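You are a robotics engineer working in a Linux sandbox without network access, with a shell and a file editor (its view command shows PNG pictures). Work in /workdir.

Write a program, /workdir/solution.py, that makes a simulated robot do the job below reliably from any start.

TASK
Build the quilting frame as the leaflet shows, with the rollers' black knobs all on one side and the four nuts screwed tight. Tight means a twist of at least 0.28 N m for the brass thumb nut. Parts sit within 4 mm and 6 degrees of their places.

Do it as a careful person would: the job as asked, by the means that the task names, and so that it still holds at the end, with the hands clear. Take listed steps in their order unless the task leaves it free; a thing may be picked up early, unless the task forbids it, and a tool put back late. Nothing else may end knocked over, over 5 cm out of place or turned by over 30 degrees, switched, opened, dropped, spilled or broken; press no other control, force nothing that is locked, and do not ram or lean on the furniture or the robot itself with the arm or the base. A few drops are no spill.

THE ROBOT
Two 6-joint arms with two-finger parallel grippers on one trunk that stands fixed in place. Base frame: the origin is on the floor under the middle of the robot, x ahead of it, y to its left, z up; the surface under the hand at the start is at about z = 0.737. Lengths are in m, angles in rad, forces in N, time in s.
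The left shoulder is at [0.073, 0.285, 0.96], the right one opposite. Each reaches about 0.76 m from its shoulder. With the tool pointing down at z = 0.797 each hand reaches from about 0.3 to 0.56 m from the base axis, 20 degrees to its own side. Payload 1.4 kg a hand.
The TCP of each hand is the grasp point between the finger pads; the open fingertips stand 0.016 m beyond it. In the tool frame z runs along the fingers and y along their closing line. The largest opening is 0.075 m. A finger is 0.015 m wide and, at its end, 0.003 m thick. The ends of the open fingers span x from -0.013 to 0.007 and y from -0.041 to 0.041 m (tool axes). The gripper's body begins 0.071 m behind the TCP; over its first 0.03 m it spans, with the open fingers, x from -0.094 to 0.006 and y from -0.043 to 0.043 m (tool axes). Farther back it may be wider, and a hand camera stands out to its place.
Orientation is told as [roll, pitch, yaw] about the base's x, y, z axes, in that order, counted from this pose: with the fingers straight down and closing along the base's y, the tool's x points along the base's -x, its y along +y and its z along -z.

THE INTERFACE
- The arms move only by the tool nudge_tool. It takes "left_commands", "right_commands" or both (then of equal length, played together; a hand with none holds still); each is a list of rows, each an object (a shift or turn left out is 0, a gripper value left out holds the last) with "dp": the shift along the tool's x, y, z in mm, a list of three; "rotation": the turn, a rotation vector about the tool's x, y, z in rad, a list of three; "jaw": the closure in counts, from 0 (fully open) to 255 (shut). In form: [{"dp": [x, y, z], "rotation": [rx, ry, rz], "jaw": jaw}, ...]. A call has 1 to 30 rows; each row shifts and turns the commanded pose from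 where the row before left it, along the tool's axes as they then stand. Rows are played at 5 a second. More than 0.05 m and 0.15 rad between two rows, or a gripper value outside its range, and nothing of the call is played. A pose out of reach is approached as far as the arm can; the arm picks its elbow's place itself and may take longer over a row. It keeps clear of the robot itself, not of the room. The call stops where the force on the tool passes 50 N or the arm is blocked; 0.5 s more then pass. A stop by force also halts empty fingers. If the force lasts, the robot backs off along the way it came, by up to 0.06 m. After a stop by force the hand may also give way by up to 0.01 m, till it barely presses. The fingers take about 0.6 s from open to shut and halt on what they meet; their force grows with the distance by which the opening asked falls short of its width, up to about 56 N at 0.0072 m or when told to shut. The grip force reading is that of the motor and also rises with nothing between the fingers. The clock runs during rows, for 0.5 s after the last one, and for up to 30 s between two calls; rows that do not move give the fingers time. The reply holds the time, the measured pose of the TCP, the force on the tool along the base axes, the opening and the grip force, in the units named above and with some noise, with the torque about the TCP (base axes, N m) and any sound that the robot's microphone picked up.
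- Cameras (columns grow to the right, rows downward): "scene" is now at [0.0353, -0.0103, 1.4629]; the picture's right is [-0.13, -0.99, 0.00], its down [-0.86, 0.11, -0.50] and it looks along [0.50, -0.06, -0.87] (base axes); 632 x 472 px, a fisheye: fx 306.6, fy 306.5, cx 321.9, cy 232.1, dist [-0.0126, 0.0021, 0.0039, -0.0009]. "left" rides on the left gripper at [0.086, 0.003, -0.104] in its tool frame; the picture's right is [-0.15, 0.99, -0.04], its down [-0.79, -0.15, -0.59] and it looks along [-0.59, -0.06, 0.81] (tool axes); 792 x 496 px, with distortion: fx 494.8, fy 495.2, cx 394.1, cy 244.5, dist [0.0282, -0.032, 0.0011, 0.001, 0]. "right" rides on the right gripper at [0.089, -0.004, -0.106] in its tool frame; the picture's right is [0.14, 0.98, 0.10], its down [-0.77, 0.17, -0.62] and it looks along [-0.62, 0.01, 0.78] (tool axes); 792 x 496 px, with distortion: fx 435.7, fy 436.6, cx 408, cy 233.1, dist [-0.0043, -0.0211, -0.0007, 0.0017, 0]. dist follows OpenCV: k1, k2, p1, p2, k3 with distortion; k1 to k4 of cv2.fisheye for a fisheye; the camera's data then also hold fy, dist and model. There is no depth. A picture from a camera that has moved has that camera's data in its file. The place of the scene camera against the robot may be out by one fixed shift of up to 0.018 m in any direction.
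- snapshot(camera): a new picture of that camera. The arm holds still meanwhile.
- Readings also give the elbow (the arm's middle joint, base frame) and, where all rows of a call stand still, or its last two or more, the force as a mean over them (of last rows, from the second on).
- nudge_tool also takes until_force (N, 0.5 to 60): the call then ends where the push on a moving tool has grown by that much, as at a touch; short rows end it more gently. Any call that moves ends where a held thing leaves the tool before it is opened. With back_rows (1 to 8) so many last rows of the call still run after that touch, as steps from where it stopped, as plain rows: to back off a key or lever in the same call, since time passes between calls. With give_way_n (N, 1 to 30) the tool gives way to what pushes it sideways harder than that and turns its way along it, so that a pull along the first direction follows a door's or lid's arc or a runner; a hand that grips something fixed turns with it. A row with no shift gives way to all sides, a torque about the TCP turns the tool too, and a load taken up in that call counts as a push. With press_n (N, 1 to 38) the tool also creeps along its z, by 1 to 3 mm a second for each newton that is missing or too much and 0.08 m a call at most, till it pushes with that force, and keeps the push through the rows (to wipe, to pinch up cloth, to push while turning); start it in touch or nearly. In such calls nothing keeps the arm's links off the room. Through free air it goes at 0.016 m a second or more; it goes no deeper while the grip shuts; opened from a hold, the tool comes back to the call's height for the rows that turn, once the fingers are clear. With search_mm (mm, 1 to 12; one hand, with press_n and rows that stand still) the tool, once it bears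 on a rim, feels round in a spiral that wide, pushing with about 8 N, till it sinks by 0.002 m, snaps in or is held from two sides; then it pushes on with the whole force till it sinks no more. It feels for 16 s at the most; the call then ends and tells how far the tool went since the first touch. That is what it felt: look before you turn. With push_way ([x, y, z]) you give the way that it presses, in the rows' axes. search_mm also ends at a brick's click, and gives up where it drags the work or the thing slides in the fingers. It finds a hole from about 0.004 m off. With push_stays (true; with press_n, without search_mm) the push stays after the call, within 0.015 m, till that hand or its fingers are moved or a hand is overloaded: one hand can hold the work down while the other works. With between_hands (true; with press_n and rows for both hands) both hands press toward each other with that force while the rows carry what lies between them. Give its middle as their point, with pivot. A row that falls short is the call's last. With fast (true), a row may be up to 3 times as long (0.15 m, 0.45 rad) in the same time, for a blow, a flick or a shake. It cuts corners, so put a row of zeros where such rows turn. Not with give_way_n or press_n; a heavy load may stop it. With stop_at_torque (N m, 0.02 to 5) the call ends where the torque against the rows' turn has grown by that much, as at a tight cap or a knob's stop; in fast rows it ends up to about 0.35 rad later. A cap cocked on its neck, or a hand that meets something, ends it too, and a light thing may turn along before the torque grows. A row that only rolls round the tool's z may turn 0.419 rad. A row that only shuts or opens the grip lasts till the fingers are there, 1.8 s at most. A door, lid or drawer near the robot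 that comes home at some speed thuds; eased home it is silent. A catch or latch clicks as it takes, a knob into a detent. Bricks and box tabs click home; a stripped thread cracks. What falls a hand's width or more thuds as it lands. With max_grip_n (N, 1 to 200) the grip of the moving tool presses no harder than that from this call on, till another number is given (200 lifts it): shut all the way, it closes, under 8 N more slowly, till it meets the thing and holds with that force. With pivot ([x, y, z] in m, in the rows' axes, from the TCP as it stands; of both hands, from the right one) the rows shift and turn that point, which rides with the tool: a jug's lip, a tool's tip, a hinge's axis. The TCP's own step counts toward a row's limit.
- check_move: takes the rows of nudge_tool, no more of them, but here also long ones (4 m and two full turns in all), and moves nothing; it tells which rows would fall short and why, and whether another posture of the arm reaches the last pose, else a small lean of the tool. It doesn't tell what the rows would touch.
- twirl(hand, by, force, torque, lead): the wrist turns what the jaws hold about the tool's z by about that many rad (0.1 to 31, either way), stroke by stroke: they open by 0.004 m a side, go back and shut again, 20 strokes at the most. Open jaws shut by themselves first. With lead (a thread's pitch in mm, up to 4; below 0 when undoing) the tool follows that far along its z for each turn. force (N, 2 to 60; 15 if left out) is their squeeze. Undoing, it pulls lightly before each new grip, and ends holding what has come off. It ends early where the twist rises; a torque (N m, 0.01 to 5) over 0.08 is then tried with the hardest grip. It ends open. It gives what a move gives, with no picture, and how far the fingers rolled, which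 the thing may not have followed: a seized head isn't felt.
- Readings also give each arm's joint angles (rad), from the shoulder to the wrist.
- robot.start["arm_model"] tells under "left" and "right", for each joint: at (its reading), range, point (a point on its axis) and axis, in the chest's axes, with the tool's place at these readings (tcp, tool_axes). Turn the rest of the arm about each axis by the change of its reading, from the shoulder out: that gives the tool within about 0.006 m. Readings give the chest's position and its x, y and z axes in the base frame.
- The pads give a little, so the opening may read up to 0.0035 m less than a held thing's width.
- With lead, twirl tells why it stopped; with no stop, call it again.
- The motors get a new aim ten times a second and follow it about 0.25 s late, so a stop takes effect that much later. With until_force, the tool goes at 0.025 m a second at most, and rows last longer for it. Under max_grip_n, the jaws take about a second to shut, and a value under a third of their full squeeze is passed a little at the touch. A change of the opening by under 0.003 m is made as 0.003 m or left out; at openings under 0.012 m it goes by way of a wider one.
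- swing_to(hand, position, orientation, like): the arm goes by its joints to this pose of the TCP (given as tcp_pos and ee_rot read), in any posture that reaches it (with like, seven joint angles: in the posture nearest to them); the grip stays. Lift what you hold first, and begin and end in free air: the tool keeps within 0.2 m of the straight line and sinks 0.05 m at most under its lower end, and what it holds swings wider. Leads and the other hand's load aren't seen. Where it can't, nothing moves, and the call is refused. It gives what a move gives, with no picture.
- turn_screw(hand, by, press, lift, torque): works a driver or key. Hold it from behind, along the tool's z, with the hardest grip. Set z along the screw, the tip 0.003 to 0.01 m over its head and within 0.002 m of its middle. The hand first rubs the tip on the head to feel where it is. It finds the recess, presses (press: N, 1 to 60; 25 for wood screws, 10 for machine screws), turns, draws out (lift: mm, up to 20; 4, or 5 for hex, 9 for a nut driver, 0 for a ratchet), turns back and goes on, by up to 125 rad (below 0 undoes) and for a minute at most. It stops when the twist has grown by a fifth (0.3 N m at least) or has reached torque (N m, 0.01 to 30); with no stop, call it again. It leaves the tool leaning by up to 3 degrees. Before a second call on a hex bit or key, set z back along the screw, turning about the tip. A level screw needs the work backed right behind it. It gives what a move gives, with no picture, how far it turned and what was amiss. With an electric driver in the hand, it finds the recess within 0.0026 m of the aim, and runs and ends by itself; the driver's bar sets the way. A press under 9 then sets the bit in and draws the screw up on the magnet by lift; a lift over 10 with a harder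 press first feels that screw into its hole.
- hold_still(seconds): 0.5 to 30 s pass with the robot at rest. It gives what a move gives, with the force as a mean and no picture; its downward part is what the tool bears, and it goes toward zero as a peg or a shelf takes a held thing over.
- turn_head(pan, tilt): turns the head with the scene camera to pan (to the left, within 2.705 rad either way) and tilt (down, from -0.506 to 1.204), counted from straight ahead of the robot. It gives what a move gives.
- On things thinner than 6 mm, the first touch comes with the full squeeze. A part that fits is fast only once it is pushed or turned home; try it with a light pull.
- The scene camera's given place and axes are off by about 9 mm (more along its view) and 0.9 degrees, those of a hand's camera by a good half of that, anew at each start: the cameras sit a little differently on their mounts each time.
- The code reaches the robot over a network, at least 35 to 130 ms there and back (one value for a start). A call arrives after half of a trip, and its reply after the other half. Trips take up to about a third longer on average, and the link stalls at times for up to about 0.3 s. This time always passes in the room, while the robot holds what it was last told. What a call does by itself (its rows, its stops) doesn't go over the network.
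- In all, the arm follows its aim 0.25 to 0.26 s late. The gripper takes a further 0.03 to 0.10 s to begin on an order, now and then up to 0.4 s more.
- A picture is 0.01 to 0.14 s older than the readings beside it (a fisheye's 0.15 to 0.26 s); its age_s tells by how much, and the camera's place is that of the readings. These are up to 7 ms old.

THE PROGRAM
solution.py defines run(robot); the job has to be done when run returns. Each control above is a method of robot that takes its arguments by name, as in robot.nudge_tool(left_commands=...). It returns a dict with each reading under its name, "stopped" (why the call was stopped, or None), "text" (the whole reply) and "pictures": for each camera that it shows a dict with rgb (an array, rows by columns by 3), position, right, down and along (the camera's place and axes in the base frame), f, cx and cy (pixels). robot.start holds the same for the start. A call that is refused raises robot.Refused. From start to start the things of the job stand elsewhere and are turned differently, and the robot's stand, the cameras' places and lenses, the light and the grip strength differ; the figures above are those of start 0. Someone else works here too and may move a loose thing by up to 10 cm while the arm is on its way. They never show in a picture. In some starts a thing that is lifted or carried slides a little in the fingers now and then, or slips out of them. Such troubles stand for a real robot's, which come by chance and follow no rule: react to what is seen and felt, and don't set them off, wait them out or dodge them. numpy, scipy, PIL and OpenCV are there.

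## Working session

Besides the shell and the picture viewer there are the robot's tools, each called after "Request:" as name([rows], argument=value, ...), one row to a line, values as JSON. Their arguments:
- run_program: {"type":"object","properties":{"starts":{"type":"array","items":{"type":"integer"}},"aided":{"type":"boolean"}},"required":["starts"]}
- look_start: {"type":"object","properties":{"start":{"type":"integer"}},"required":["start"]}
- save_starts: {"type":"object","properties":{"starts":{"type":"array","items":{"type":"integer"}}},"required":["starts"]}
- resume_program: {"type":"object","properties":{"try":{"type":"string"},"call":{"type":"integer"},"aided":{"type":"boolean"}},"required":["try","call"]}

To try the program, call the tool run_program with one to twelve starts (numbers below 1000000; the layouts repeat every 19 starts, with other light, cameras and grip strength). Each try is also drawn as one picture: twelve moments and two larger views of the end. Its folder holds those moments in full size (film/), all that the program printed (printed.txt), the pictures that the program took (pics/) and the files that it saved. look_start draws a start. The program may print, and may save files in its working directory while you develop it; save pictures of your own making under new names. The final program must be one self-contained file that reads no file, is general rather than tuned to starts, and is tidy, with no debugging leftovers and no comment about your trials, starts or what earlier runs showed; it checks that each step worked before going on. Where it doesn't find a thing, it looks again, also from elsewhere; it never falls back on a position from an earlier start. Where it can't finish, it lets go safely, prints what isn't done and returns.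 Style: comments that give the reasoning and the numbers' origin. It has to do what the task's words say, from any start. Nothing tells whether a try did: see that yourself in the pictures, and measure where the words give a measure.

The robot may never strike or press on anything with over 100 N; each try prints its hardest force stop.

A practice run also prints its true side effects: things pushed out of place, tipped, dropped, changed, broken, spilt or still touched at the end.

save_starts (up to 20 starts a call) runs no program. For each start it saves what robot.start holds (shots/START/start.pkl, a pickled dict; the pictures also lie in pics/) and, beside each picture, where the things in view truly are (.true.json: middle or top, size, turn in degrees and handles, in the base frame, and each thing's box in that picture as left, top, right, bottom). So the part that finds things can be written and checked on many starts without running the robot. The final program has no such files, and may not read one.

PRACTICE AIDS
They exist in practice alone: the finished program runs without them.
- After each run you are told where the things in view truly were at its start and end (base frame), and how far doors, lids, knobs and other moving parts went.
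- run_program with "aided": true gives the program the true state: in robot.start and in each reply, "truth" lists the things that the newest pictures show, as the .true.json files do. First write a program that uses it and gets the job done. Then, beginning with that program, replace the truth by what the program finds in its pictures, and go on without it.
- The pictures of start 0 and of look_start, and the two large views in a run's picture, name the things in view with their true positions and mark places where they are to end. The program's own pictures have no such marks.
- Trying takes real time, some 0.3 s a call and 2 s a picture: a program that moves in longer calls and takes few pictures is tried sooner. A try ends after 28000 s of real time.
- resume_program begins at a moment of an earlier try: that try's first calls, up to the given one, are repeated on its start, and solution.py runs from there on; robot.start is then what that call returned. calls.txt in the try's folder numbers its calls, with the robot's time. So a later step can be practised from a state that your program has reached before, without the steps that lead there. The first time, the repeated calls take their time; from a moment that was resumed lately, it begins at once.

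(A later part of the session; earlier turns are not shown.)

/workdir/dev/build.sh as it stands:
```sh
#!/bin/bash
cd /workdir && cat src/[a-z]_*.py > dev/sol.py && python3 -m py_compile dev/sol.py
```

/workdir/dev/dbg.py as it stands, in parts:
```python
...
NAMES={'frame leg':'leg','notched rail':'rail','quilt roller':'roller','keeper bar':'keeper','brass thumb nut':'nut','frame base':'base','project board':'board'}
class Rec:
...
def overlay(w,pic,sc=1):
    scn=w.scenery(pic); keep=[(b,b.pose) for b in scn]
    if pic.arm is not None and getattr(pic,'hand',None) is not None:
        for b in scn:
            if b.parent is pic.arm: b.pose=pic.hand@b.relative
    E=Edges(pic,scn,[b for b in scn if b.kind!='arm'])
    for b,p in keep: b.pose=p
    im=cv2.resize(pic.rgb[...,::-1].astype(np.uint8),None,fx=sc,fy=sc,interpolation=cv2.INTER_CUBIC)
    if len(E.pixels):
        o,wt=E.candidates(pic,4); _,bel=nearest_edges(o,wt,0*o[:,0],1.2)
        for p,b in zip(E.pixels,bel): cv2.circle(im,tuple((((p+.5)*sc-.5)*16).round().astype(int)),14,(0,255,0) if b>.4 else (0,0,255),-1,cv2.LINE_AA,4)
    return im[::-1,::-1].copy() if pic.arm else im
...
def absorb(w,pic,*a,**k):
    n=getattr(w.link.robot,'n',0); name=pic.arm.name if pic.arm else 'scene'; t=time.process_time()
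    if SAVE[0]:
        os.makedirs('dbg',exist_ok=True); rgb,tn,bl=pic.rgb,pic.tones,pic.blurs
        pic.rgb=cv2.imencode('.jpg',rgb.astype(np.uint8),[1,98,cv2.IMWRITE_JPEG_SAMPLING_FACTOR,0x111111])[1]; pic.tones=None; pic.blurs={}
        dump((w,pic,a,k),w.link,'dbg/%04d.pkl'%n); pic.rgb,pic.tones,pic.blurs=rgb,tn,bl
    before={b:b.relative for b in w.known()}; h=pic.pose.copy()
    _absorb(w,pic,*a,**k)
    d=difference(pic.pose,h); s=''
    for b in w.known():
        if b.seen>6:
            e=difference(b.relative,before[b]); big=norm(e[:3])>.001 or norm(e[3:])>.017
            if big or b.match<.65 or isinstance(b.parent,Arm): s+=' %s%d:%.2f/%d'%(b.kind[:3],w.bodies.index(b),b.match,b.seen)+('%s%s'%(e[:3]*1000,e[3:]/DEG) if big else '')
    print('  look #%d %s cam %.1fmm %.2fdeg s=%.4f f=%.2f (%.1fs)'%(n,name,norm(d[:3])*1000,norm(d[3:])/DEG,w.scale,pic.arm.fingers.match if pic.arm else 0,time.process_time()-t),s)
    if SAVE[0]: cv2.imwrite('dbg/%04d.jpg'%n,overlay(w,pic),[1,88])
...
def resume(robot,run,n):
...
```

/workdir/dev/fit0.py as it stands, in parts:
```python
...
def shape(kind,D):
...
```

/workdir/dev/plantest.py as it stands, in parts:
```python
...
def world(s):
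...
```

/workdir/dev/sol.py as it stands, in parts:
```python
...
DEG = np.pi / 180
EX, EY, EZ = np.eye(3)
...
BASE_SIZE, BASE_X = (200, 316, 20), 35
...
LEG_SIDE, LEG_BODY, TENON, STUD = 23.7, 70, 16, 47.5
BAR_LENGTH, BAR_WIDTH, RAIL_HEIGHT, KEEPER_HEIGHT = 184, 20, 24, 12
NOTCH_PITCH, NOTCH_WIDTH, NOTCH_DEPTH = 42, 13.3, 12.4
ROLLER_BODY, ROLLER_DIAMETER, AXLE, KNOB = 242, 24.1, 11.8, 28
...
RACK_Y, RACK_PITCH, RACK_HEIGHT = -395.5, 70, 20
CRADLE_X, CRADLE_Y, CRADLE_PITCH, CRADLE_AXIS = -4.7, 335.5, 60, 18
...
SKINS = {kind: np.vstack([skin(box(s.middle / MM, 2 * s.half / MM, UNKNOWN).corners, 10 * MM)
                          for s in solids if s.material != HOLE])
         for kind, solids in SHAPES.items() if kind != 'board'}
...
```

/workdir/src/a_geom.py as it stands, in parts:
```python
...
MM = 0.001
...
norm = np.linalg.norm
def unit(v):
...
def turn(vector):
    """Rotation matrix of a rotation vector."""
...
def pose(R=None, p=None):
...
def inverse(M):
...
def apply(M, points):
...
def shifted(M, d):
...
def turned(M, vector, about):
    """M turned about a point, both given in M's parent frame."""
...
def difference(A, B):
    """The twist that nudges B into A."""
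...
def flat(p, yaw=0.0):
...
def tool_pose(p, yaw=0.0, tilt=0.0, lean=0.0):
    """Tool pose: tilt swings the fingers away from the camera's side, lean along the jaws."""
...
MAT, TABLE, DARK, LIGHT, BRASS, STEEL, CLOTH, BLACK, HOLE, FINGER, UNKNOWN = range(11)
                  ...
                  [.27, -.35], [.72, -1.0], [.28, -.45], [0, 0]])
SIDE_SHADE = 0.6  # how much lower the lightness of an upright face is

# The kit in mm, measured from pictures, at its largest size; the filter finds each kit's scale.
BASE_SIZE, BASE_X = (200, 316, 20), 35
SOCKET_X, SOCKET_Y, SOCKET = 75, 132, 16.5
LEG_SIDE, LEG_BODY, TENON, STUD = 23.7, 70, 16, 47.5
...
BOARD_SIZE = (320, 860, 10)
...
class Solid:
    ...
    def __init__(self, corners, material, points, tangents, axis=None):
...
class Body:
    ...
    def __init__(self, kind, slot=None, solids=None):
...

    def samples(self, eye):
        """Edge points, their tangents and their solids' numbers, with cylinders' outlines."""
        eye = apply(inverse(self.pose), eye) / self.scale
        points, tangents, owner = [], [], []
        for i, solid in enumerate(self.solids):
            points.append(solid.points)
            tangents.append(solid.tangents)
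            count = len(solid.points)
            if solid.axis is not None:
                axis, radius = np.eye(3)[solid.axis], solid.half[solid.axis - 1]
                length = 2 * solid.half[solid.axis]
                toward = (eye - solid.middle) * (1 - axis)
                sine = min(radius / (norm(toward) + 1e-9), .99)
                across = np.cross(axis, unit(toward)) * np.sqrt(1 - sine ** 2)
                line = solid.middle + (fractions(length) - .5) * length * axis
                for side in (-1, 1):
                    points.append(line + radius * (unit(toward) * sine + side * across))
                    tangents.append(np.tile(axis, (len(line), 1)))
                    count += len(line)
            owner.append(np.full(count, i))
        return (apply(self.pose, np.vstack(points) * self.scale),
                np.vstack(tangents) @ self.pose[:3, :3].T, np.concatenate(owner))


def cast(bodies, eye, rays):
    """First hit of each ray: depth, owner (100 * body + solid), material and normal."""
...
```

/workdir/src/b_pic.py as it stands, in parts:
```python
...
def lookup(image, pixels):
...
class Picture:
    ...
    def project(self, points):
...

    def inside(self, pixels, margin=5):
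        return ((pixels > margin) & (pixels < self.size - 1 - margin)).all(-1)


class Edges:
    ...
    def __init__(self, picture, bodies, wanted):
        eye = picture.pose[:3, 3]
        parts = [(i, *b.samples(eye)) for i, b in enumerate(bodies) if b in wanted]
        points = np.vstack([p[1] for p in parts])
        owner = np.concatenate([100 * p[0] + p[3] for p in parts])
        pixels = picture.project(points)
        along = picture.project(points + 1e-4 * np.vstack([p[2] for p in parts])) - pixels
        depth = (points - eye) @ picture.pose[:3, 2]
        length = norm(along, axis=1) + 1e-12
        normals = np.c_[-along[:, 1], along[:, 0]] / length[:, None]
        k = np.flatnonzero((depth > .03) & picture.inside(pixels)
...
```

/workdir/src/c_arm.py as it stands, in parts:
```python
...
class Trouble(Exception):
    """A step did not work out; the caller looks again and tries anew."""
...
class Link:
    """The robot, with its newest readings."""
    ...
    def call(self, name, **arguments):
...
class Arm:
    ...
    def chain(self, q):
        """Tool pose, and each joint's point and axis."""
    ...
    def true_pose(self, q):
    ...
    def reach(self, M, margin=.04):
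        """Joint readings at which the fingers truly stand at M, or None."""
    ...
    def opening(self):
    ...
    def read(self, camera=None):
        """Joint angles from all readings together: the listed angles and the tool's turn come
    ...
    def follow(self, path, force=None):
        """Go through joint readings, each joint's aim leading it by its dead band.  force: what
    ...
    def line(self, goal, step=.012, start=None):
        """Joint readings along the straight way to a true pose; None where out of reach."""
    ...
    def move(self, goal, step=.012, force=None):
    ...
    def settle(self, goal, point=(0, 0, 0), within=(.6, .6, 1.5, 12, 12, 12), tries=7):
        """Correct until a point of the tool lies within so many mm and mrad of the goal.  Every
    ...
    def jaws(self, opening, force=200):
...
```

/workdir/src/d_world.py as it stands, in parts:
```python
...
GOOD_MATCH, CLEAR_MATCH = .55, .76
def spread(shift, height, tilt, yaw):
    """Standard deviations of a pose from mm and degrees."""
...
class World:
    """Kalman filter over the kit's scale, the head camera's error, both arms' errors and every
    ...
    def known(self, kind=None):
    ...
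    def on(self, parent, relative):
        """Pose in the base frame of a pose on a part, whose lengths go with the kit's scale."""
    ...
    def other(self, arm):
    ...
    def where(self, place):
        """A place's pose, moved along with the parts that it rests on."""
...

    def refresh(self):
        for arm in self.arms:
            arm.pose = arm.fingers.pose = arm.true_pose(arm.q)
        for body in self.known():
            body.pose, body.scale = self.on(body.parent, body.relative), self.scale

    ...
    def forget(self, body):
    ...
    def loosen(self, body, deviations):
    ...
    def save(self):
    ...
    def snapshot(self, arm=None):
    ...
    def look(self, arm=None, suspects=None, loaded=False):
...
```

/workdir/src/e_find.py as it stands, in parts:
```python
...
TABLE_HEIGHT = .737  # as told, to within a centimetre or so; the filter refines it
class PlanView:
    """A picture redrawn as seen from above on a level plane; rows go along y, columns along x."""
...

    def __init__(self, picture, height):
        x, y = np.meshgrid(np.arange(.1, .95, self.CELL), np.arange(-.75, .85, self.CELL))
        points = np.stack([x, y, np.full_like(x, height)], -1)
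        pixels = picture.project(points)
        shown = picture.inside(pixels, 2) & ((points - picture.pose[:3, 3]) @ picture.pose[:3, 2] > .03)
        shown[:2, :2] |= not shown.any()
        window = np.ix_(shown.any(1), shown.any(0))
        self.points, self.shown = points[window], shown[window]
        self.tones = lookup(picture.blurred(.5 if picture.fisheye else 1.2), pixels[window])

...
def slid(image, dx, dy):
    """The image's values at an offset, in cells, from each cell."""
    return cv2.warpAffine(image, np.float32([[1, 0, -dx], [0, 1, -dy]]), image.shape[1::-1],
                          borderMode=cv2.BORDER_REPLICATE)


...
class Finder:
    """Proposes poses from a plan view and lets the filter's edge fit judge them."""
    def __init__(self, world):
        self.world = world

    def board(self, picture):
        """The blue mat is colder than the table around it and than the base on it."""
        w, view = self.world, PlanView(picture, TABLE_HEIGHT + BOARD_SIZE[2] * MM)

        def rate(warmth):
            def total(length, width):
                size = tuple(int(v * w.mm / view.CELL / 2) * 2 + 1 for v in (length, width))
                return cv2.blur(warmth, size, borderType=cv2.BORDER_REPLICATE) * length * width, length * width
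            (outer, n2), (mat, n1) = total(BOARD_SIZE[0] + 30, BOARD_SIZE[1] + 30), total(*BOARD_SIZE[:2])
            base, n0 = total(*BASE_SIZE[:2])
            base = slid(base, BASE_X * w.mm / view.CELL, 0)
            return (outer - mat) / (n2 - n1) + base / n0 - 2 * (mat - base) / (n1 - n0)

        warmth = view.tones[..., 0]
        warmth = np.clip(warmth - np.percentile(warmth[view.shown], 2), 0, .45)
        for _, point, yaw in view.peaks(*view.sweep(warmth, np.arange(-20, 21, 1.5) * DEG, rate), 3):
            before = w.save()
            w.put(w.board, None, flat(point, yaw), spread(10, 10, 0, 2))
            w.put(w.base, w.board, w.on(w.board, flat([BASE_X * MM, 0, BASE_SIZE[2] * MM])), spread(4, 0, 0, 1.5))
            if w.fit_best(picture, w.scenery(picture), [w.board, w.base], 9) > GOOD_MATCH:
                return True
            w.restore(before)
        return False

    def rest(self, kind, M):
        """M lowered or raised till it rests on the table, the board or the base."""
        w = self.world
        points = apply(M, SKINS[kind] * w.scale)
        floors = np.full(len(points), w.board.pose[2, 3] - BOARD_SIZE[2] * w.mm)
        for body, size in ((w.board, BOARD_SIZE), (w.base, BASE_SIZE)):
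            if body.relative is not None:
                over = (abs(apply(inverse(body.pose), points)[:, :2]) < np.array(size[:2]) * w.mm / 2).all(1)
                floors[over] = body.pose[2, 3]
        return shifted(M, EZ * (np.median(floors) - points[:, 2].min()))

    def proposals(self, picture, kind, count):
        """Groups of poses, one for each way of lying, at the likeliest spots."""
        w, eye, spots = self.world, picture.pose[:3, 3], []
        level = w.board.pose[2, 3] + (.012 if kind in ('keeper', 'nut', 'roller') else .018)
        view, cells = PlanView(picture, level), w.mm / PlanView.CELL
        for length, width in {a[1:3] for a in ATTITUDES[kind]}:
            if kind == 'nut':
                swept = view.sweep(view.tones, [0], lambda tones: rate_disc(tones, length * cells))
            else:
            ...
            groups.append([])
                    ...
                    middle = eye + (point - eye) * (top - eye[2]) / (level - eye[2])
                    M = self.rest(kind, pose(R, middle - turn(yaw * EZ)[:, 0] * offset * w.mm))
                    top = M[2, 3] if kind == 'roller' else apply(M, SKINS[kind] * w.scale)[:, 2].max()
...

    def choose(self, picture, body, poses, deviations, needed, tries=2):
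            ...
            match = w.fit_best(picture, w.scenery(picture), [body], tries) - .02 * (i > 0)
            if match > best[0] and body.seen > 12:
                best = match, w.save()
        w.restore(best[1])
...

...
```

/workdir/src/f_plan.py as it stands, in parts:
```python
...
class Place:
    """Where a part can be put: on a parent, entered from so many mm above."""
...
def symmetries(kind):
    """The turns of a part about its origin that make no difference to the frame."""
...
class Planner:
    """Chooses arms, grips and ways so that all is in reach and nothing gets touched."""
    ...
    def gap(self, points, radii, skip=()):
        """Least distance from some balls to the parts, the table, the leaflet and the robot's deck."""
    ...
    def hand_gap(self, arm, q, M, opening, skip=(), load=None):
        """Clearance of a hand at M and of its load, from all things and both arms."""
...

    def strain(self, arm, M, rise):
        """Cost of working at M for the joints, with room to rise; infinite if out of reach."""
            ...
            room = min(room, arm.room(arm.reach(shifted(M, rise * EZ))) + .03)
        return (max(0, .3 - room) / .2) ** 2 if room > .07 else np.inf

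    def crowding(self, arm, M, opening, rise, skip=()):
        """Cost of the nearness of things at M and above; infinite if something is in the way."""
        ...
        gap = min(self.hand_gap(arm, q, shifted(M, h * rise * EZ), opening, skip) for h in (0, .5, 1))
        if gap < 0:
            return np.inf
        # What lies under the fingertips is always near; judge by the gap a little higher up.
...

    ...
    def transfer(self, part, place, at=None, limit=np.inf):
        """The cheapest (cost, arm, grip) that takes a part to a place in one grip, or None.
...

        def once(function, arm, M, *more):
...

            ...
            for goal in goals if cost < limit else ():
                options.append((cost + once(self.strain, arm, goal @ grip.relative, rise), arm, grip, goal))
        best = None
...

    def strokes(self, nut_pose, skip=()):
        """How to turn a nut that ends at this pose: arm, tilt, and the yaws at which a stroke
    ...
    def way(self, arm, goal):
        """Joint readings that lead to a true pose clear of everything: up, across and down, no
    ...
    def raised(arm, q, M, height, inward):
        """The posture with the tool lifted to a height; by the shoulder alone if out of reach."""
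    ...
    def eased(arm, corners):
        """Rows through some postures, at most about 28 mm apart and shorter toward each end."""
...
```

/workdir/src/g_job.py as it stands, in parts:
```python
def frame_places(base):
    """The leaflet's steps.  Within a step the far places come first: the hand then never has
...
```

```bash
cd /workdir; python3 - <<'E'
s=open('src/a_geom.py').read()
s=s.replace('''SIDE_SHADE = 0.6  # how much lower the lightness of an upright face is
''','''SIDE_SHADE = 0.6  # how much lower the lightness of an upright face is
# log(R/G), log(G/B) and log(G), again counted from the mat: medians over many pictures.
COLOURS = {MAT: (0, 0, 0), DARK: (.38, .35, 0), LIGHT: (.31, .47, .5), BRASS: (.33, .8, .2),
           CLOTH: (.14, .23, .75), FINGER: (.15, .2, -.5)}
''')
s=s.replace('''    def samples(self, eye):
        """Edge points, their tangents and their solids' numbers, with cylinders' outlines."""''','''    def samples(self, eye, finest):
        """Edge points, their tangents and their solids' numbers, with cylinders' outlines.
        Holes that span less than the angle finest are left out."""''')
s=s.replace('''        for i, solid in enumerate(self.solids):
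            points.append(solid.points)''','''        for i, solid in enumerate(self.solids):
            if solid.material == HOLE and 2 * solid.half[0] < finest * norm(eye - solid.middle):
                continue
            points.append(solid.points)''')
open('src/a_geom.py','w').write(s)
s=open('src/b_pic.py').read()
s=s.replace("b.samples(eye))","b.samples(eye, 5 / picture.focal[0]))")
s=s.replace('''    def inside(self''','''    def colour(self, points):
        """Median colour at some points, in the terms of COLOURS."""
        r, g, b = np.log(lookup(self.rgb, self.project(points)[None])[0] + 4).T
        return np.median([r - g, g - b, g], 1)

    def inside(self''')
open('src/b_pic.py','w').write(s)
s=open('src/e_find.py').read()
s=s.replace('''    def __init__(self, picture, height):
        x, y = np.meshgrid(np.arange(.1, .95, self.CELL), np.arange(-.75, .85, self.CELL))
        points = np.stack([x, y, np.full_like(x, height)], -1)''','''    def __init__(self, picture, middle, half):
        x, y = np.meshgrid(*(np.arange(-h, h, self.CELL) for h in half))
        points = np.stack([x, y, 0 * x], -1) + middle''')
s=s.replace("PlanView(picture, TABLE_HEIGHT + BOARD_SIZE[2] * MM)","PlanView(picture, [.5, 0, TABLE_HEIGHT + BOARD_SIZE[2] * MM], (.4, .8))")
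s=s.replace("PlanView(picture, level)","PlanView(picture, [*w.board.pose[:2, 3], level], (.33, .66))")
s=s.replace('''        self.world = world

    def board(''','''        self.world, self.mat_colours = world, {}

    def showing(self, picture, body, points, material):
        """Those of some points at which a body shows this material in a picture."""
        scenery, eye = self.world.scenery(picture), picture.pose[:3, 3]
        points = points[picture.inside(picture.project(points))]
        _, owner, found, _ = cast(scenery, eye, points - eye)
        return points[(owner // 100 == scenery.index(body)) & (found == material)]

    def right_colour(self, picture, body):
        """Whether what shows in a body's place is nearer to its colour than to any other of the
        kit.  The mat in the same picture tells the camera's colour cast."""
        w = self.world
        grid = np.mgrid[-.14:.15:.025, -.4:.41:.025, 0:1].reshape(3, -1).T
        mat = self.showing(picture, w.board, apply(w.board.pose, grid), MAT)
        if len(mat) > 12:
            self.mat_colours[picture.arm] = picture.colour(mat)
        material = body.solids[0].material
        points = self.showing(picture, body, apply(body.pose, SKINS[body.kind] * .7 * w.scale), material)
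        if len(points) < 8 or picture.arm not in self.mat_colours:
            return False
        colour = np.minimum(picture.colour(points) - self.mat_colours[picture.arm], COLOURS[BRASS][1])
        misses = {m: norm((colour - c) * [1, 1, .2]) for m, c in COLOURS.items()}
        return misses[material] < min(misses.values()) + .02

    def board(''')
s=s.replace('''            if match > best[0] and body.seen > 12:
                best = match, w.save()''','''            if not self.right_colour(picture, body):
                break
            if match > best[0] and body.seen > 12:
                best = match, w.save()''')
open('src/e_find.py','w').write(s)
E
dev/build.sh; (python3 dev/findtest.py 0 1 2 3 4 5 6 7 8 9 > /tmp/a.txt 2>&1 &  python3 -m cProfile -o /tmp/prof dev/findtest.py 10 11 12 13 14 15 16 17 18 19 > /tmp/b.txt 2>&1; wait); cat /tmp/a.txt /tmp/b.txt; python3 -c "
import pstats; pstats.Stats('/tmp/prof').sort_stats('cumtime').print_stats(18)" | cut -c1-140 | tail -20
```

```text
0 board True 0.63 0.86 [22.1 23.6 -4.2  0.   0.  12.8] | nut 3 2 | keeper 7 | rail 9.5s
1 board True 0.57 0.87 [-1.7 10.   4.2  0.   0.  10.4] | nut 5 6 6 5 | keeper 3 1 | rail 6 9.8s
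2 board True 0.68 0.81 [  9.   -1.8  -2.4   0.    0.  -12.7] | nut 4 4 5 | keeper 2 1 | rail 4 10.2s
3 board True 0.64 0.87 [  3.   -1.  -11.1   0.    0.   -8.5] | nut 2 1 1 | keeper 2 4 | rail 3 10.4s
4 board True 0.58 0.87 [ -0.7  -0.2 -10.7   0.    0.  -20. ] | nut 2 2 2 2 | keeper 3 | rail 2 10.3s
5 board True 0.65 0.88 [19.9  4.2 -8.   0.   0.  10.1] | nut 2 3 3 4 | keeper 4 | rail 3 9.7s
6 board True 0.63 0.88 [-16.1  14.1   3.1   0.    0.   -4.6] | nut 2 2 2 | keeper 1 2 | rail 10.8s
7 board True 0.55 0.84 [ 5.3 -5.4  3.2  0.   0.  -3.5] | nut 4 3 4 4 | keeper | rail 10.8s
8 board True 0.58 0.87 [ 13.4 -10.1  -9.5   0.    0.   -4.1] | nut 1 1 1 2 | keeper 4 3 | rail 3 10.3s
9 board True 0.58 0.88 [ -9.5  20.4 -12.1   0.    0.   -4.5] | nut 3 | keeper 1 | rail 2 233 10.1s
10 board True 0.66 0.87 [-7.8 10.5  2.2  0.   0.  -5.9] | nut 8 9 | keeper 3 4 | rail 9.7s
11 board True 0.65 0.87 [-19.5  11.3   6.1   0.    0.    6.1] | nut 3 3 3 3 | keeper | rail 2 3 9.8s
12 board True 0.56 0.87 [ 5.9 15.8 -7.8  0.   0.  -8.6] | nut 4 3 3 3 | keeper 3 6 | rail 1 2 10.3s
13 board True 0.65 0.87 [-6.4 10.3 -6.7  0.   0.   7.3] | nut 1 1 | keeper 2 3 | rail 2 12.0s
14 board True 0.59 0.87 [ 15.5  -5.7 -15.1   0.    0.   -2.5] | nut 3 1 2 2 | keeper 3 3 | rail 4 2 11.0s
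15 board True 0.57 0.87 [ 6.1  7.6 -2.5  0.   0.  -1.5] | nut 1 1 2 1 | keeper 1 1 | rail 1 2 10.6s
16 board True 0.68 0.80 [ 8.2  7.7 -3.7  0.   0.   1.2] | nut 3 4 3 3 | keeper 2 | rail 10.8s
17 board True 0.59 0.87 [ 5.7  2.7 -2.6  0.   0.  -7.8] | nut 1 1 1 1 | keeper 0 1 | rail 1 1 11.1s
18 board True 0.63 0.76 [-8.5  1.2 -6.1  0.   0.  -1.9] | nut 3 3 3 | keeper 3 | rail 3 12.3s
19 board True 0.63 0.85 [ 8.7 15.4 -1.6  0.   0.  11.2] | nut 2 2 | keeper 5 | rail 9.4s
    397/1    0.003    0.000  107.922  107.922 {built-in method builtins.exec}
        1    0.010    0.010  107.922  107.922 dev/findtest.py:1(<module>)
       30    0.028    0.001   91.947    3.065 /workdir/dev/sol.py:1239(parts)
       50    1.638    0.033   70.136    1.403 /workdir/dev/sol.py:1066(sweep)
       30    0.030    0.001   69.189    2.306 /workdir/dev/sol.py:1194(proposals)
     2190    0.025    0.000   57.705    0.026 /workdir/dev/sol.py:1204(<lambda>)
     2190    2.668    0.001   57.681    0.026 /workdir/dev/sol.py:1099(rate_oblong)
    31600   49.286    0.002   49.286    0.002 {warpAffine}
    26640    0.266    0.000   40.557    0.002 /workdir/dev/sol.py:1087(slid)
      242    0.011    0.000   25.559    0.106 /workdir/dev/sol.py:965(fit_best)
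      583    0.874    0.001   25.075    0.043 /workdir/dev/sol.py:917(fit)
      136    0.015    0.000   22.726    0.167 /workdir/dev/sol.py:1223(choose)
     4380    0.757    0.000   21.645    0.005 /workdir/dev/sol.py:1093(edge_strength)
     2358    5.428    0.002   17.147    0.007 /workdir/dev/sol.py:267(cast)
     1513    0.447    0.000   16.857    0.011 /workdir/dev/sol.py:360(__init__)
     1503    0.201    0.000   16.465    0.011 /workdir/dev/sol.py:903(predict)
       10    0.011    0.001   13.606    1.361 /workdir/dev/sol.py:1159(board)
   455505   11.738    0.000   11.738    0.000 {method 'reduce' of 'numpy.ufunc' objects}
```

```bash
cd /workdir; python3 - <<'E'
s=open('src/e_find.py').read()
s=s.replace('''    return cv2.warpAffine(image, np.float32([[1, 0, -dx], [0, 1, -dy]]), image.shape[1::-1],
                          borderMode=cv2.BORDER_REPLICATE)''','''    return np.roll(image, (-round(dy), -round(dx)), (0, 1))''')
s=s.replace("0, 1.5)","0, 1)").replace("1.5, 0)","1, 0)")
open('src/e_find.py','w').write(s)
s=open('src/f_plan.py').read()
s=s.replace('''    def strokes(self''','''    def best_turn(self, arm, place, opening):
        """Which of its symmetries suits the part in a hand best at a place; None if none does."""
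        M, rise = self.world.where(place), place.entry * self.world.mm + .012
        grip, best = inverse(arm.held.relative), (np.inf, None)
        for S in symmetries(place.kind):
            cost = self.strain(arm, M @ S @ grip, rise, .03) + np.arccos(-(M @ S @ grip)[2, 2]) ** 2
            if cost < best[0]:
                cost += self.crowding(arm, M @ S @ grip, opening, rise, slack=.005)
            if cost < best[0]:
                best = cost, S
        return best[1]

    def free_spots(self, part, arms, roll=0.0):
        """Places on the mat or the base to lay a part down, the handiest for these arms first."""
        w, spots = self.world, []
        for x, y, yaw in itertools.product(np.arange(-.13, .14, .026), np.arange(-.35, .26, .025),
                                           [0] if part.kind == 'nut' else np.arange(-60, 91, 30) * DEG):
            M = w.on(w.board, pose(turn(yaw * EZ) @ turn(roll * EX), [x, y, 0]))
            ways = [M[:2, 3] - arm.foot for arm in arms]
            spots.append((sum(((norm(way) - .42) / .12) ** 2 + 1 - (unit(way) @ M[:2, 0]) ** 2 for way in ways), M))
        tried = []
        for _, M in sorted(spots, key=lambda spot: spot[0]):
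            M = w.rest(part.kind, M)
            around = apply(M, SKINS[part.kind] * w.scale)
            if any(norm(difference(M, N) * [1, 1, 1, .06, .06, .06]) < .05 for N in tried):
                continue
            if np.ptp(w.floors(around)) < MM and self.gap(around + .012 * EZ, 0, (part,)) > .0115:
                tried.append(M)
                relative = inverse(w.board.pose) @ M
                yield Place(part.kind, w.board, pose(relative[:3, :3], relative[:3, 3] / w.scale))

    def relay(self, part, place, spots, limit):
        """The cheapest (cost, arm, grip, spot) to pass a part on by way of some spot, or None."""
        best = None
        for spot in spots:
            first = self.transfer(part, spot, limit=limit)
            second = first and self.transfer(part, place, self.world.where(spot), limit - first[0])
            if second:
                limit = first[0] + second[0]
                best = (limit, *first[1:], spot)
                if second[0] < .7:
                    break
        return best

    def strokes(self''')
s=s.replace("def strain(self, arm, M, rise):","def strain(self, arm, M, rise, margin=.07):").replace("if room > .07 else np.inf","if room > margin else np.inf")
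s=s.replace("def crowding(self, arm, M, opening, rise, skip=()):","def crowding(self, arm, M, opening, rise, skip=(), slack=0.0):").replace("        if gap < 0:\n","        if gap < -slack:\n")
s=s.replace("options.append((cost + once(self.strain, arm, goal @ grip.relative, rise), arm, grip, goal))","""M = goal @ grip.relative
                options.append((cost + once(self.strain, arm, M, rise) + (1 + M[2, 2]) / 2, arm, grip, goal))""")
open('src/f_plan.py','w').write(s)

s=open('src/e_find.py').read()
a=s.index("    def rest(self"); b=s.index("    def proposals(")
s=s[:a]+s[b:]
s=s.replace("self.rest(","w.rest(")
open('src/e_find.py','w').write(s)
s=open('src/d_world.py').read()
s=s.replace('''    def refresh(self):''','''    def floors(self, points):
        """The height of the table, the board or the base under each point."""
        heights = np.full(len(points), self.board.pose[2, 3] - BOARD_SIZE[2] * self.mm)
        for body, size in ((self.board, BOARD_SIZE), (self.base, BASE_SIZE)):
            if body.relative is not None:
                inside = abs(apply(inverse(body.pose), points)) < np.array(size) * self.mm / 2
                heights[inside[:, 0] & inside[:, 1]] = body.pose[2, 3]
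        return heights

    def rest(self, kind, M):
        """M lowered or raised till a part there rests on what is under most of it."""
        points = apply(M, SKINS[kind] * self.scale)
        return shifted(M, EZ * (np.median(self.floors(points)) - points[:, 2].min()))

    def refresh(self):''')
open('src/d_world.py','w').write(s)
E
cat >> src/g_job.py <<'E'


SLIP = np.array([5 * MM, .7 * MM, 5 * MM, 1.5 * DEG, 6 * DEG, 1.5 * DEG])  # between the pads
SHOVE = spread(8, 0, 0, 4)                                               # along the mat
PITCH = 1.25  # the studs' thread is M8


class Builder:
    """The job itself.  Each step looks before it acts, and checks what came of it."""

    def __init__(self, robot):
        self.link = Link(robot)
        self.world = World(self.link)
        self.finder, self.planner = Finder(self.world), Planner(self.world)
        self.places = frame_places(self.world.base)
        self.grip, self.tight = None, []

    # --- getting about
    def park(self, arm):
        """Out to the side, where the arm hides nothing from the head camera."""
        w, goal = self.world, tool_pose([.25, .5 * arm.side, .99], .8 * arm.side)
        if norm(arm.pose[:3, 3] - goal[:3, 3]) > .04:
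            blind = w.board.relative is None  # at the start the hands are above everything
            arm.follow(self.planner.eased(arm, [arm.q, arm.reach(goal)]) if blind else self.planner.way(arm, goal))
            w.refresh()

    def travel(self, arm, goal):
        self.world.refresh()
        self.park(self.world.other(arm))
        arm.follow(self.planner.way(arm, goal))
        self.world.refresh()

    def rise(self, arm, height, step=.008):
        """Straight up; where the arm is too short for that, up and back along the fingers."""
        start = arm.true_pose(arm.q)
        for share in (0, .3, .7):
            path = arm.line(shifted(start, height * unit(EZ - share * 3 * start[:3, 2])), step)
            if path:
                break
        arm.follow(path or self.planner.eased(arm, [arm.q, self.planner.raised(arm, arm.q, start, start[2, 3] + height, 0)]))
        self.world.refresh()

    def view(self, point, suspects=None, swing=0.0, arm=None):
        """Look at a point with a hand's camera, below the fingertips, where nothing hides it."""
        w, options = self.world, []
        for arm, yaw, tilt in itertools.product([arm] if arm else w.arms, np.arange(-1.2, 1.3, .4), (-.15, .1, .35)):
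            out = point[:2] - arm.foot
            M = tool_pose(0 * EZ, np.arctan2(out[1], out[0]) + yaw, tilt)
            sight = M[:3, :3] @ [-.4, 0, .92]
            eye = point + sight / sight[2] * (w.board.pose[2, 3] + .27 - point[2])
            M = shifted(M, eye - apply(M, arm.camera[:3, 3]))
            hidden = cast(w.known(), eye, [point - eye])[0][0] < .88
            options.append((self.planner.strain(arm, M, 0) + (yaw - swing) ** 2 / 2 + tilt + 2 * hidden + 2 * norm(out), arm, M))
        for cost, arm, M in sorted(options, key=lambda option: option[0]):
            if cost < np.inf and self.planner.gap(apply(M, self.planner.balls[arm][0]), self.planner.balls[arm][1]) > .02:
                self.travel(arm, M)
                if arm.opening < .07:
                    arm.jaws(.075)
                return w.look(arm, suspects)
        return self.overview()

    def overview(self, suspects=None):
        for arm in self.world.arms:
            self.park(arm)
        return self.world.look(None, suspects)

    # --- finding
    def survey(self):
        """Find the board, then what stands in its holders, then the loose parts."""
        w = self.world
        for arm in w.arms:
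            self.park(arm)
        for pan, tilt in ((0, 1.05), (.3, .95), (-.3, .95), (0, 1.2)):
            self.link.call('turn_head', pan=pan, tilt=tilt)
            picture = w.snapshot()
            if self.finder.board(picture):
                break
        else:
            raise Trouble('the project board is not to be seen')
        for k, leg in enumerate(b for b in w.bodies if b.kind == 'leg'):
            hole = np.array([(k - 1.5) * RACK_PITCH, RACK_Y, RACK_HEIGHT]) * MM
            w.put(leg, w.board, w.on(w.board, flat(hole)), spread(.6, .3, .2, 2))
        for arm, y in itertools.product(w.arms[::-1], (.1, .33)):
            picture = self.view(apply(w.board.pose, [0, y * arm.side, 0]), arm=arm)
        for k, roller in enumerate(b for b in w.bodies if b.kind == 'roller'):
            notch = np.array([CRADLE_X, CRADLE_Y + (k - 1) * CRADLE_PITCH, CRADLE_AXIS]) * MM
            self.finder.choose(picture, roller, [w.on(w.board, flat(notch, yaw)) for yaw in (0, np.pi)],
                               np.array([3, .5, .3, 0, 0, 3]) * 1e-3, GOOD_MATCH)
        picture = self.overview()
        for kind in ('nut', 'rail', 'keeper'):
            self.finder.parts(picture, kind)

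    def loose(self, kind):
        return [b for b in self.world.known(kind) if all(place.part is not b for place in self.places)]

    def search(self, kind):
        """Seek the missing parts of a kind: from the head, then with the hands over the whole
        work area, beginning where one was last seen or, if never, behind the leg rack."""
        w = self.world
        missing = [b for b in w.bodies if b.kind == kind and b.relative is None]
        if not missing:
            return
        last = missing[0].pose[:3, 3] if missing[0].pose[2, 3] else apply(w.board.pose, [0, -.5, 0])
        spots = apply(w.board.pose, [[x, y, 0] for x in (0, -.18, .16) for y in np.arange(-.48, .5, .16)])
        spots = sorted([np.r_[last[:2], spots[0, 2]], *spots], key=lambda spot: norm(spot[:2] - last[:2]))
        self.finder.parts(self.overview(), kind)
        for swing, spot in itertools.product((0, .8), spots):
            if all(b.relative is not None for b in missing):
                return
            self.finder.parts(self.view(spot, swing=swing), kind)

    def confirm(self, picture, body):
        """Raise unless a body showed where it is believed; it then counts as missing."""
        if body.match < GOOD_MATCH and body.seen > 8:
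            self.world.forget(body)
            raise Trouble(f'a {body.kind} is not where it was expected')

    # --- taking and putting
    def choose(self, place):
        """Which part to take how, and where to: its place, or a spot for a change of grip."""
        w, planner = self.world, self.planner
        self.search(place.kind)
        goal = w.where(place)[:3, 3]
        parts = sorted(self.loose(place.kind), key=lambda b: norm(b.pose[:3, 3] - goal))
        if not parts:
            raise Trouble(f'no {place.kind} is to be seen')
        for arm in w.arms:
            self.park(arm)
        best = (np.inf,)
        for part in parts:
            plan = planner.transfer(part, place, limit=best[0] - .2) if best[0] > .5 else None
            if plan:
                best = (*plan, place, part)
        for part in parts:
            if best[0] > 2:
                plan = planner.relay(part, place, self.relay_spots(part, place), best[0] - 1)
                best = (*plan, part) if plan else best
        if len(best) == 1:
            raise Trouble(f'no way to get a {place.kind} to its place')
        return best[1:]

    def relay_spots(self, part, place):
        """A leg waits in a free socket, a keeper bar on the rollers, anything else lies flat."""
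        w = self.world
        if part.kind == 'leg':
            return [Place('leg', w.base, p.relative, p.entry) for p in self.places[3::-1] if not p.part and p is not place]
        arms = [min(w.arms, key=lambda arm: norm(arm.foot - M[:2, 3])) for M in (part.pose, w.where(place))]
        spots = list(itertools.islice(self.planner.free_spots(part, arms), 10))
        if part.kind == 'keeper':
            height = LEG_BODY + RAIL_HEIGHT - NOTCH_DEPTH + (AXLE + ROLLER_DIAMETER + KEEPER_HEIGHT) / 2
            spots.insert(0, Place('keeper', w.base, flat([0, 0, height * MM])))
        return spots

    def take(self, part, arm, grip):
        w = self.world

        def above(height):
            return shifted(part.pose @ grip.relative, height * EZ)

        self.travel(arm, above(.04))
        arm.jaws(grip.opening)
        for height in (.016, .004):
            before = part.pose
            self.confirm(w.look(arm, {part: SHOVE}), part)
            if norm(difference(part.pose, before) * [1, 1, 1, 0, 0, .06]) > .008:
                raise Trouble(f'a {part.kind} has moved')
            arm.move(above(height), .007)
        narrow = grip.opening - grip.width < .012
        miss = arm.settle(above(0), within=(1, 1, 1, 25, 25, 25) if narrow else (1.6, 1.6, 1, 25, 25, 25), tries=4)
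        if norm(miss[:3]) > .005:
            raise Trouble(f'the hand does not get to a {part.kind}')
        # Shut gently first, so that the part is centred and not flicked away.
        arm.jaws(0, 12)
        arm.jaws(0)
        if not -.004 < arm.opening - grip.width < .002:
            arm.jaws(grip.opening)
            w.forget(part)
            raise Trouble(f'the grip missed a {part.kind}')
        w.refresh()
        w.put(part, arm, self.squared(arm, part, grip), np.array([.8, .4, .8, 8, 14, 8]) * 1e-3)
        arm.held, self.grip = part, grip
        self.rise(arm, .025 + (STUD * w.mm if part.pose[2, 3] > w.base.pose[2, 3] + .06 else 0), .005)
        self.check_grip(arm)

    @staticmethod
    def squared(arm, part, grip):
        """A part's pose once the pads have centred it and turned it square to themselves."""
        relative, planned = inverse(arm.pose) @ part.pose, inverse(grip.relative)
        relative = turned(relative, np.cross(relative[:3, :3] @ grip.relative[:3, 1], EY), 0 * EZ)
        relative[1, 3] = planned[1, 3]
        return arm.pose @ relative

    def check_grip(self, arm, loaded=False, suspects=None):
        """See how the part sits in the fingers now."""
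        if arm.opening < self.grip.width / 2:
            raise Trouble(f'a {arm.held.kind} slipped out of the fingers')
        self.world.loosen(arm.held, SLIP / 12)
        return self.world.look(arm, {arm.held: SLIP, **(suspects or {})}, loaded)

    def put(self, arm, place):
        """Bring the held part over its place, lower it in, let go and see how it sits."""
        w, part = self.world, arm.held
        S = self.planner.best_turn(arm, place, self.grip.opening)
        if S is None:
            raise Trouble(f'a {part.kind} cannot be put down with this grip')
        entry = place.entry * w.mm

        def above(height):
            return shifted(w.where(place) @ S @ inverse(part.relative), height * EZ)

        self.travel(arm, above(entry + .016))
        self.check_grip(arm, suspects={w.base: SHOVE})
        if entry:
            arm.move(above(entry + .004), .004)
            for _ in range(3):
                self.check_grip(arm)
                tip = apply(part.relative, -EZ * TENON * w.mm * (part.kind == 'leg'))
                before = arm.q
                yaw = dict(leg=20, nut=200).get(part.kind, 8)
                arm.settle(above(entry + .003), tip, (.7, .7, 1.5, 20, 20, yaw), tries=4)
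                if before is arm.q:
                    break
        self.lower(arm, above, entry)
        self.let_go(arm, place, S)

    def lower(self, arm, above, entry):
        """Down in stages.  Where the part bears on a rim, a light push and a small spiral with
        some twisting let it find the opening."""
        part, stalls = arm.held, 0

        def height():
            return (arm.true_pose(arm.q) @ part.relative - above(0) @ part.relative)[2, 3]

        while True:
            goal = max(height() - .011, -.003)
            arm.move(above(goal), .003)
            print('      lower', round(goal * 1000, 1), round(height() * 1000, 1))
            if goal > -.003 and height() < goal + .003:
                continue
            if not entry:
                return
            self.check_grip(arm, loaded=True)
            before = height()
            print('      seen', round(height() * 1000, 1))
            if before < .0012:
                return
            self.wiggle(arm, above(before), .003 + .0015 * stalls, 3 + 3 * (before < entry - .004))
            print('      wiggled', round(height() * 1000, 1))
            if height() < .002:
                return
            stalls += height() > before - .003
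            if stalls == 3:
                self.rise(arm, entry + .012 - height(), .004)
                raise Trouble(f'a {part.kind} does not go in')

    @staticmethod
    def wiggle(arm, M, radius, push):
        path, middle = [], (M @ arm.held.relative)[:3, 3]
        for i, share in enumerate([*np.linspace(0, 1, 25), .6, .2, 0]):
            offset = share * radius * turn(i * np.pi / 4 * EZ)[:, 0]
            twist = share * 10 * radius * np.sin(i * 1.2) * EZ
            path.append(arm.reach(shifted(turned(M, twist, middle), offset), .01))
        arm.follow([q for q in path if q is not None] or [arm.q], -push * EZ)

    def let_go(self, arm, place, S):
        w, part = self.world, arm.held
        arm.follow([arm.q])  # takes the load off
        arm.jaws(self.grip.opening)
        arm.held = None
        w.loosen(w.base, spread(1, 0, 0, .4))
        deviations = spread(.6, 1.5, .7, 2 * (part.kind == 'leg')) if place.entry else spread(2, .5, 0, 2)
        w.put(part, place.parent, w.where(place) @ S, deviations)
        self.rise(arm, .035)
        picture = w.look(arm, {w.base: SHOVE, part: spread(3, 8, 4, 3)})
        self.confirm(picture, part)
        miss = difference(part.pose, w.where(place) @ S)
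        print('      sits', miss * 1000, part.match)
        if place.entry and (norm(miss[:3]) > .0025 or norm(miss[3:5]) > 2.5 * DEG):
            raise Trouble(f'a {part.kind} does not sit right')
        place.part = part

    def fill(self, place):
        for _ in range(4):
            if place.part:
                return
            arm = next((arm for arm in self.world.arms if arm.held), None)
            if arm:
                spots = itertools.chain([place], self.relay_spots(arm.held, place))
                target = next((s for s in spots if self.planner.best_turn(arm, s, self.grip.opening) is not None), place)
            else:
                arm, grip, target, part = self.choose(place)
                print('TAKE', part.kind, self.places.index(place), arm.name, target is place, np.arccos(-(part.pose @ grip.relative)[2, 2]) / DEG, grip.width)
                self.take(part, arm, grip)
            self.put(arm, target)
        raise Trouble(f'a {place.kind} does not get to its place')

    def recover(self):
        """After trouble: note what has fallen, and get empty hands clear of the work."""
        w = self.world
        for arm in w.arms:
            if arm.held and arm.opening < self.grip.width / 2:
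                w.forget(arm.held)
                arm.held = None
            w.refresh()
            if not arm.held and w.board.relative is not None and self.planner.hand_gap(arm, arm.q, arm.pose, arm.opening) < .015:
                self.rise(arm, .04)

    def persist(self, step, *arguments):
        for attempt in range(6):
            try:
                if attempt:
                    self.recover()
                return step(*arguments)
            except Trouble as trouble:
                print(f'Trying again, as {trouble}.')
                reason = trouble
        raise reason

    def build(self):
        if self.world.board.relative is None:
            self.persist(self.survey)
        for place in self.places:
            self.persist(self.fill, place)


def run(robot):
    builder = Builder(robot)
    builder.build()
E
python3 - <<'E'
s=open('/workdir/dev/dbg.py').read()
s=s.replace("""    scn=w.scenery(pic); keep=[(b,b.pose) for b in scn]
    if pic.arm is not None and getattr(pic,'hand',None) is not None:
        for b in scn:
            if b.parent is pic.arm: b.pose=pic.hand@b.relative
""","    scn=w.scenery(pic)\n").replace("    for b,p in keep: b.pose=p\n","")
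s=s.replace("""    print('  look #%d""","""    T=getattr(w.link.robot,'truth',None)
    if T and pic.arm and pic.arm.held: s+=' '+held_error(w,pic.arm.held,T)
    print('  look #%d""")
s+='''OFF={'leg':[0,0,50.8],'base':[0,0,-10],'roller':[4.7,0,0]}
def held_error(w,h,T):
    def err(b):
        c=apply(b.pose,np.array(OFF.get(b.kind,[0,0,0]))*w.mm); ts=[t for t in T if NAMES.get(t['name'])==b.kind]
        if not ts: return None,None
        t=min(ts,key=lambda t:norm(c-t['centre'])); return (c-t['centre'])*1000,t
    e,t=err(h)
    if t is None: return ''
    refs=sorted([b for b in w.known()[1:] if b is not h],key=lambda b:norm(b.pose[:3,3]-h.pose[:3,3]))[:5]
    r=[x for x in (err(b)[0] for b in refs) if x is not None and norm(x)<15]
    return 'ERR%s tilt %s/%.1f'%(e-(np.mean(r[:3],0) if r else 0),t['tilt'],np.arccos(min(1,abs(h.pose[2,2])))/DEG)
def start(robot):
    b=Builder(Rec(robot)); b.world.builder=b; return b
def again(robot,run,n):
    w,r=resume(robot,run,n); return w.builder
'''
open('/workdir/dev/dbg.py','w').write(s)
E
dev/build.sh; cat > solution.py <<'E'
import sys; sys.path.insert(0,'/workdir/dev')
from dbg import *
def run(robot):
    start(robot).build()
E
```

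```text
(no output)
```

Request:
run_program(starts=[3], aided=true)

```text
start 3: the program crashed; ended at 479 s after 240 calls; force stops 0; side effects: none; picture: runs/012_start3/film.png
truly, at the start (base frame, m): frame leg middle [0.354, -0.316, 0.827], turned 87.0 degrees; frame leg middle [0.421, -0.319, 0.827], turned 87.0 degrees; frame leg middle [0.488, -0.322, 0.827], turned 87.0 degrees; frame leg middle [0.555, -0.325, 0.827], turned -91.0 degrees; notched rail middle [0.489, 0.268, 0.77], turned 178.0 degrees; notched rail middle [0.476, -0.129, 0.77], turned -6.0 degrees; quilt roller middle [0.489, 0.436, 0.776], turned -3.0 degrees; quilt roller middle [0.487, 0.379, 0.776], turned -3.0 degrees; quilt roller middle [0.484, 0.321, 0.776], turned -3.0 degrees; keeper bar middle [0.412, -0.18, 0.765], turned 170.0 degrees; keeper bar middle [0.408, -0.247, 0.765], turned -167.0 degrees; brass thumb nut middle [0.366, 0.174, 0.765], turned -20.0 degrees; brass thumb nut middle [0.339, 0.086, 0.765], turned -105.0 degrees; brass thumb nut middle [0.334, 0.03, 0.765], turned 4.0 degrees; brass thumb nut middle [0.349, -0.056, 0.765], turned -39.0 degrees; project board middle [0.472, 0.057, 0.765], turned -93.0 degrees
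truly, at the end (base frame, m): frame leg middle [0.583, 0.178, 0.827], turned 177.0 degrees; frame leg middle [0.439, 0.185, 0.827], turned -92.0 degrees; frame leg middle [0.572, -0.074, 0.827], turned 88.0 degrees; frame leg middle [0.428, -0.067, 0.827], turned -4.0 degrees; notched rail middle [0.512, 0.181, 0.856], turned 177.0 degrees; notched rail middle [0.476, -0.129, 0.77], turned -6.0 degrees; quilt roller middle [0.49, 0.436, 0.776], turned -3.0 degrees; quilt roller middle [0.487, 0.379, 0.776], turned -3.0 degrees; quilt roller middle [0.484, 0.321, 0.776], turned -3.0 degrees; keeper bar middle [0.412, -0.18, 0.765], turned 170.0 degrees; keeper bar middle [0.408, -0.247, 0.765], turned -167.0 degrees; brass thumb nut middle [0.366, 0.174, 0.765], turned -20.0 degrees; brass thumb nut middle [0.34, 0.086, 0.765], turned -105.0 degrees; brass thumb nut middle [0.334, 0.03, 0.765], turned 4.0 degrees; brass thumb nut middle [0.349, -0.056, 0.765], turned -39.0 degrees
0.9] tilt 0/0.1
      seen 1.6
      wiggled 0.6
  look #207 right cam 0.3mm 0.05deg s=0.9579 f=0.87 (2.2s)  leg5:0.70/73[-0.1 -0.1  1.1][ 0.4  0.  -0.9] rol10:0.64/11
      sits [ -0.1  -0.1   1.    7.6  -0.2 -16.5] 0.7049726814588656
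TAKE rail 4 left True 15.000000000213843 0.019158765090482425
  look #212 left cam 0.7mm 0.14deg s=0.9578 f=0.83 (0.3s) 
  look #214 left cam 0.7mm 0.08deg s=0.9578 f=0.83 (0.9s) 
  look #220 left cam 1.0mm 0.16deg s=0.9577 f=0.68 (0.8s)  rai7:0.63/95 ERR[-0.6 -0.4 -0.3] tilt 1/0.5
  look #222 left cam 2.5mm 0.16deg s=0.9577 f=0.74 (0.8s)  rai7:0.63/81 ERR[-0.2  0.5 -0.7] tilt 1/0.4
  look #224 left cam 0.4mm 0.09deg s=0.9577 f=0.71 (0.8s)  rai7:0.63/76 ERR[-0.8 -0.1  0.2] tilt 1/0.2
  look #229 left cam 0.4mm 0.05deg s=0.9577 f=0.73 (0.8s)  rai7:0.63/76 ERR[-0.1  0.2 -0.1] tilt 1/0.5
      lower 36.3 36.4
      lower 25.4 24.5
      lower 13.5 11.8
      lower 0.8 0.0
      lower -3.0 -0.1
  look #235 left cam 1.3mm 0.21deg s=0.9576 f=0.73 (0.9s)  rai7:0.63/61 ERR[ 0.3 -0.4 -0.2] tilt 1/0.1
      seen 0.3
  look #239 left cam 0.6mm 0.06deg s=0.9576 f=0.85 (0.9s)  bas1:0.87/27[ 1.3 -0.2 -0. ][-0.  -0.   0.1] rai7:0.74/51[ 0.  -1.3 -1.7][ 0.4 -0.8 -0. ]
      sits [ -0.   -1.2  -1.6   6.5 -15.1  -0. ] 0.7378542003192323
Trying again, as no way to get a rail to its place.
Trying again, as no way to get a rail to its place.
Trying again, as no way to get a rail to its place.
Trying again, as no way to get a rail to its place.
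Trying again, as no way to get a rail to its place.
Trying again, as no way to get a rail to its place.
Traceback (most recent call last):
  File "solution.py", line 4, in run
    start(robot).build()
    ~~~~~~~~~~~~~~~~~~^^
  File "/workdir/dev/sol.py", line 1932, in build
    self.persist(self.fill, place)
    ~~~~~~~~~~~~^^^^^^^^^^^^^^^^^^
  File "/workdir/dev/sol.py", line 1926, in persist
    raise reason
  File "/workdir/dev/sol.py", line 1922, in persist
    return step(*arguments)
  File "/workdir/dev/sol.py", line 1900, in fill
    arm, grip, target, part = self.choose(place)
                              ~~~~~~~~~~~^^^^^^^
  File "/workdir/dev/sol.py", line 1748, in choose
    raise Trouble(f'no way to get a {place.kind} to its place')
sol.Trouble: no way to get a rail to its place
```

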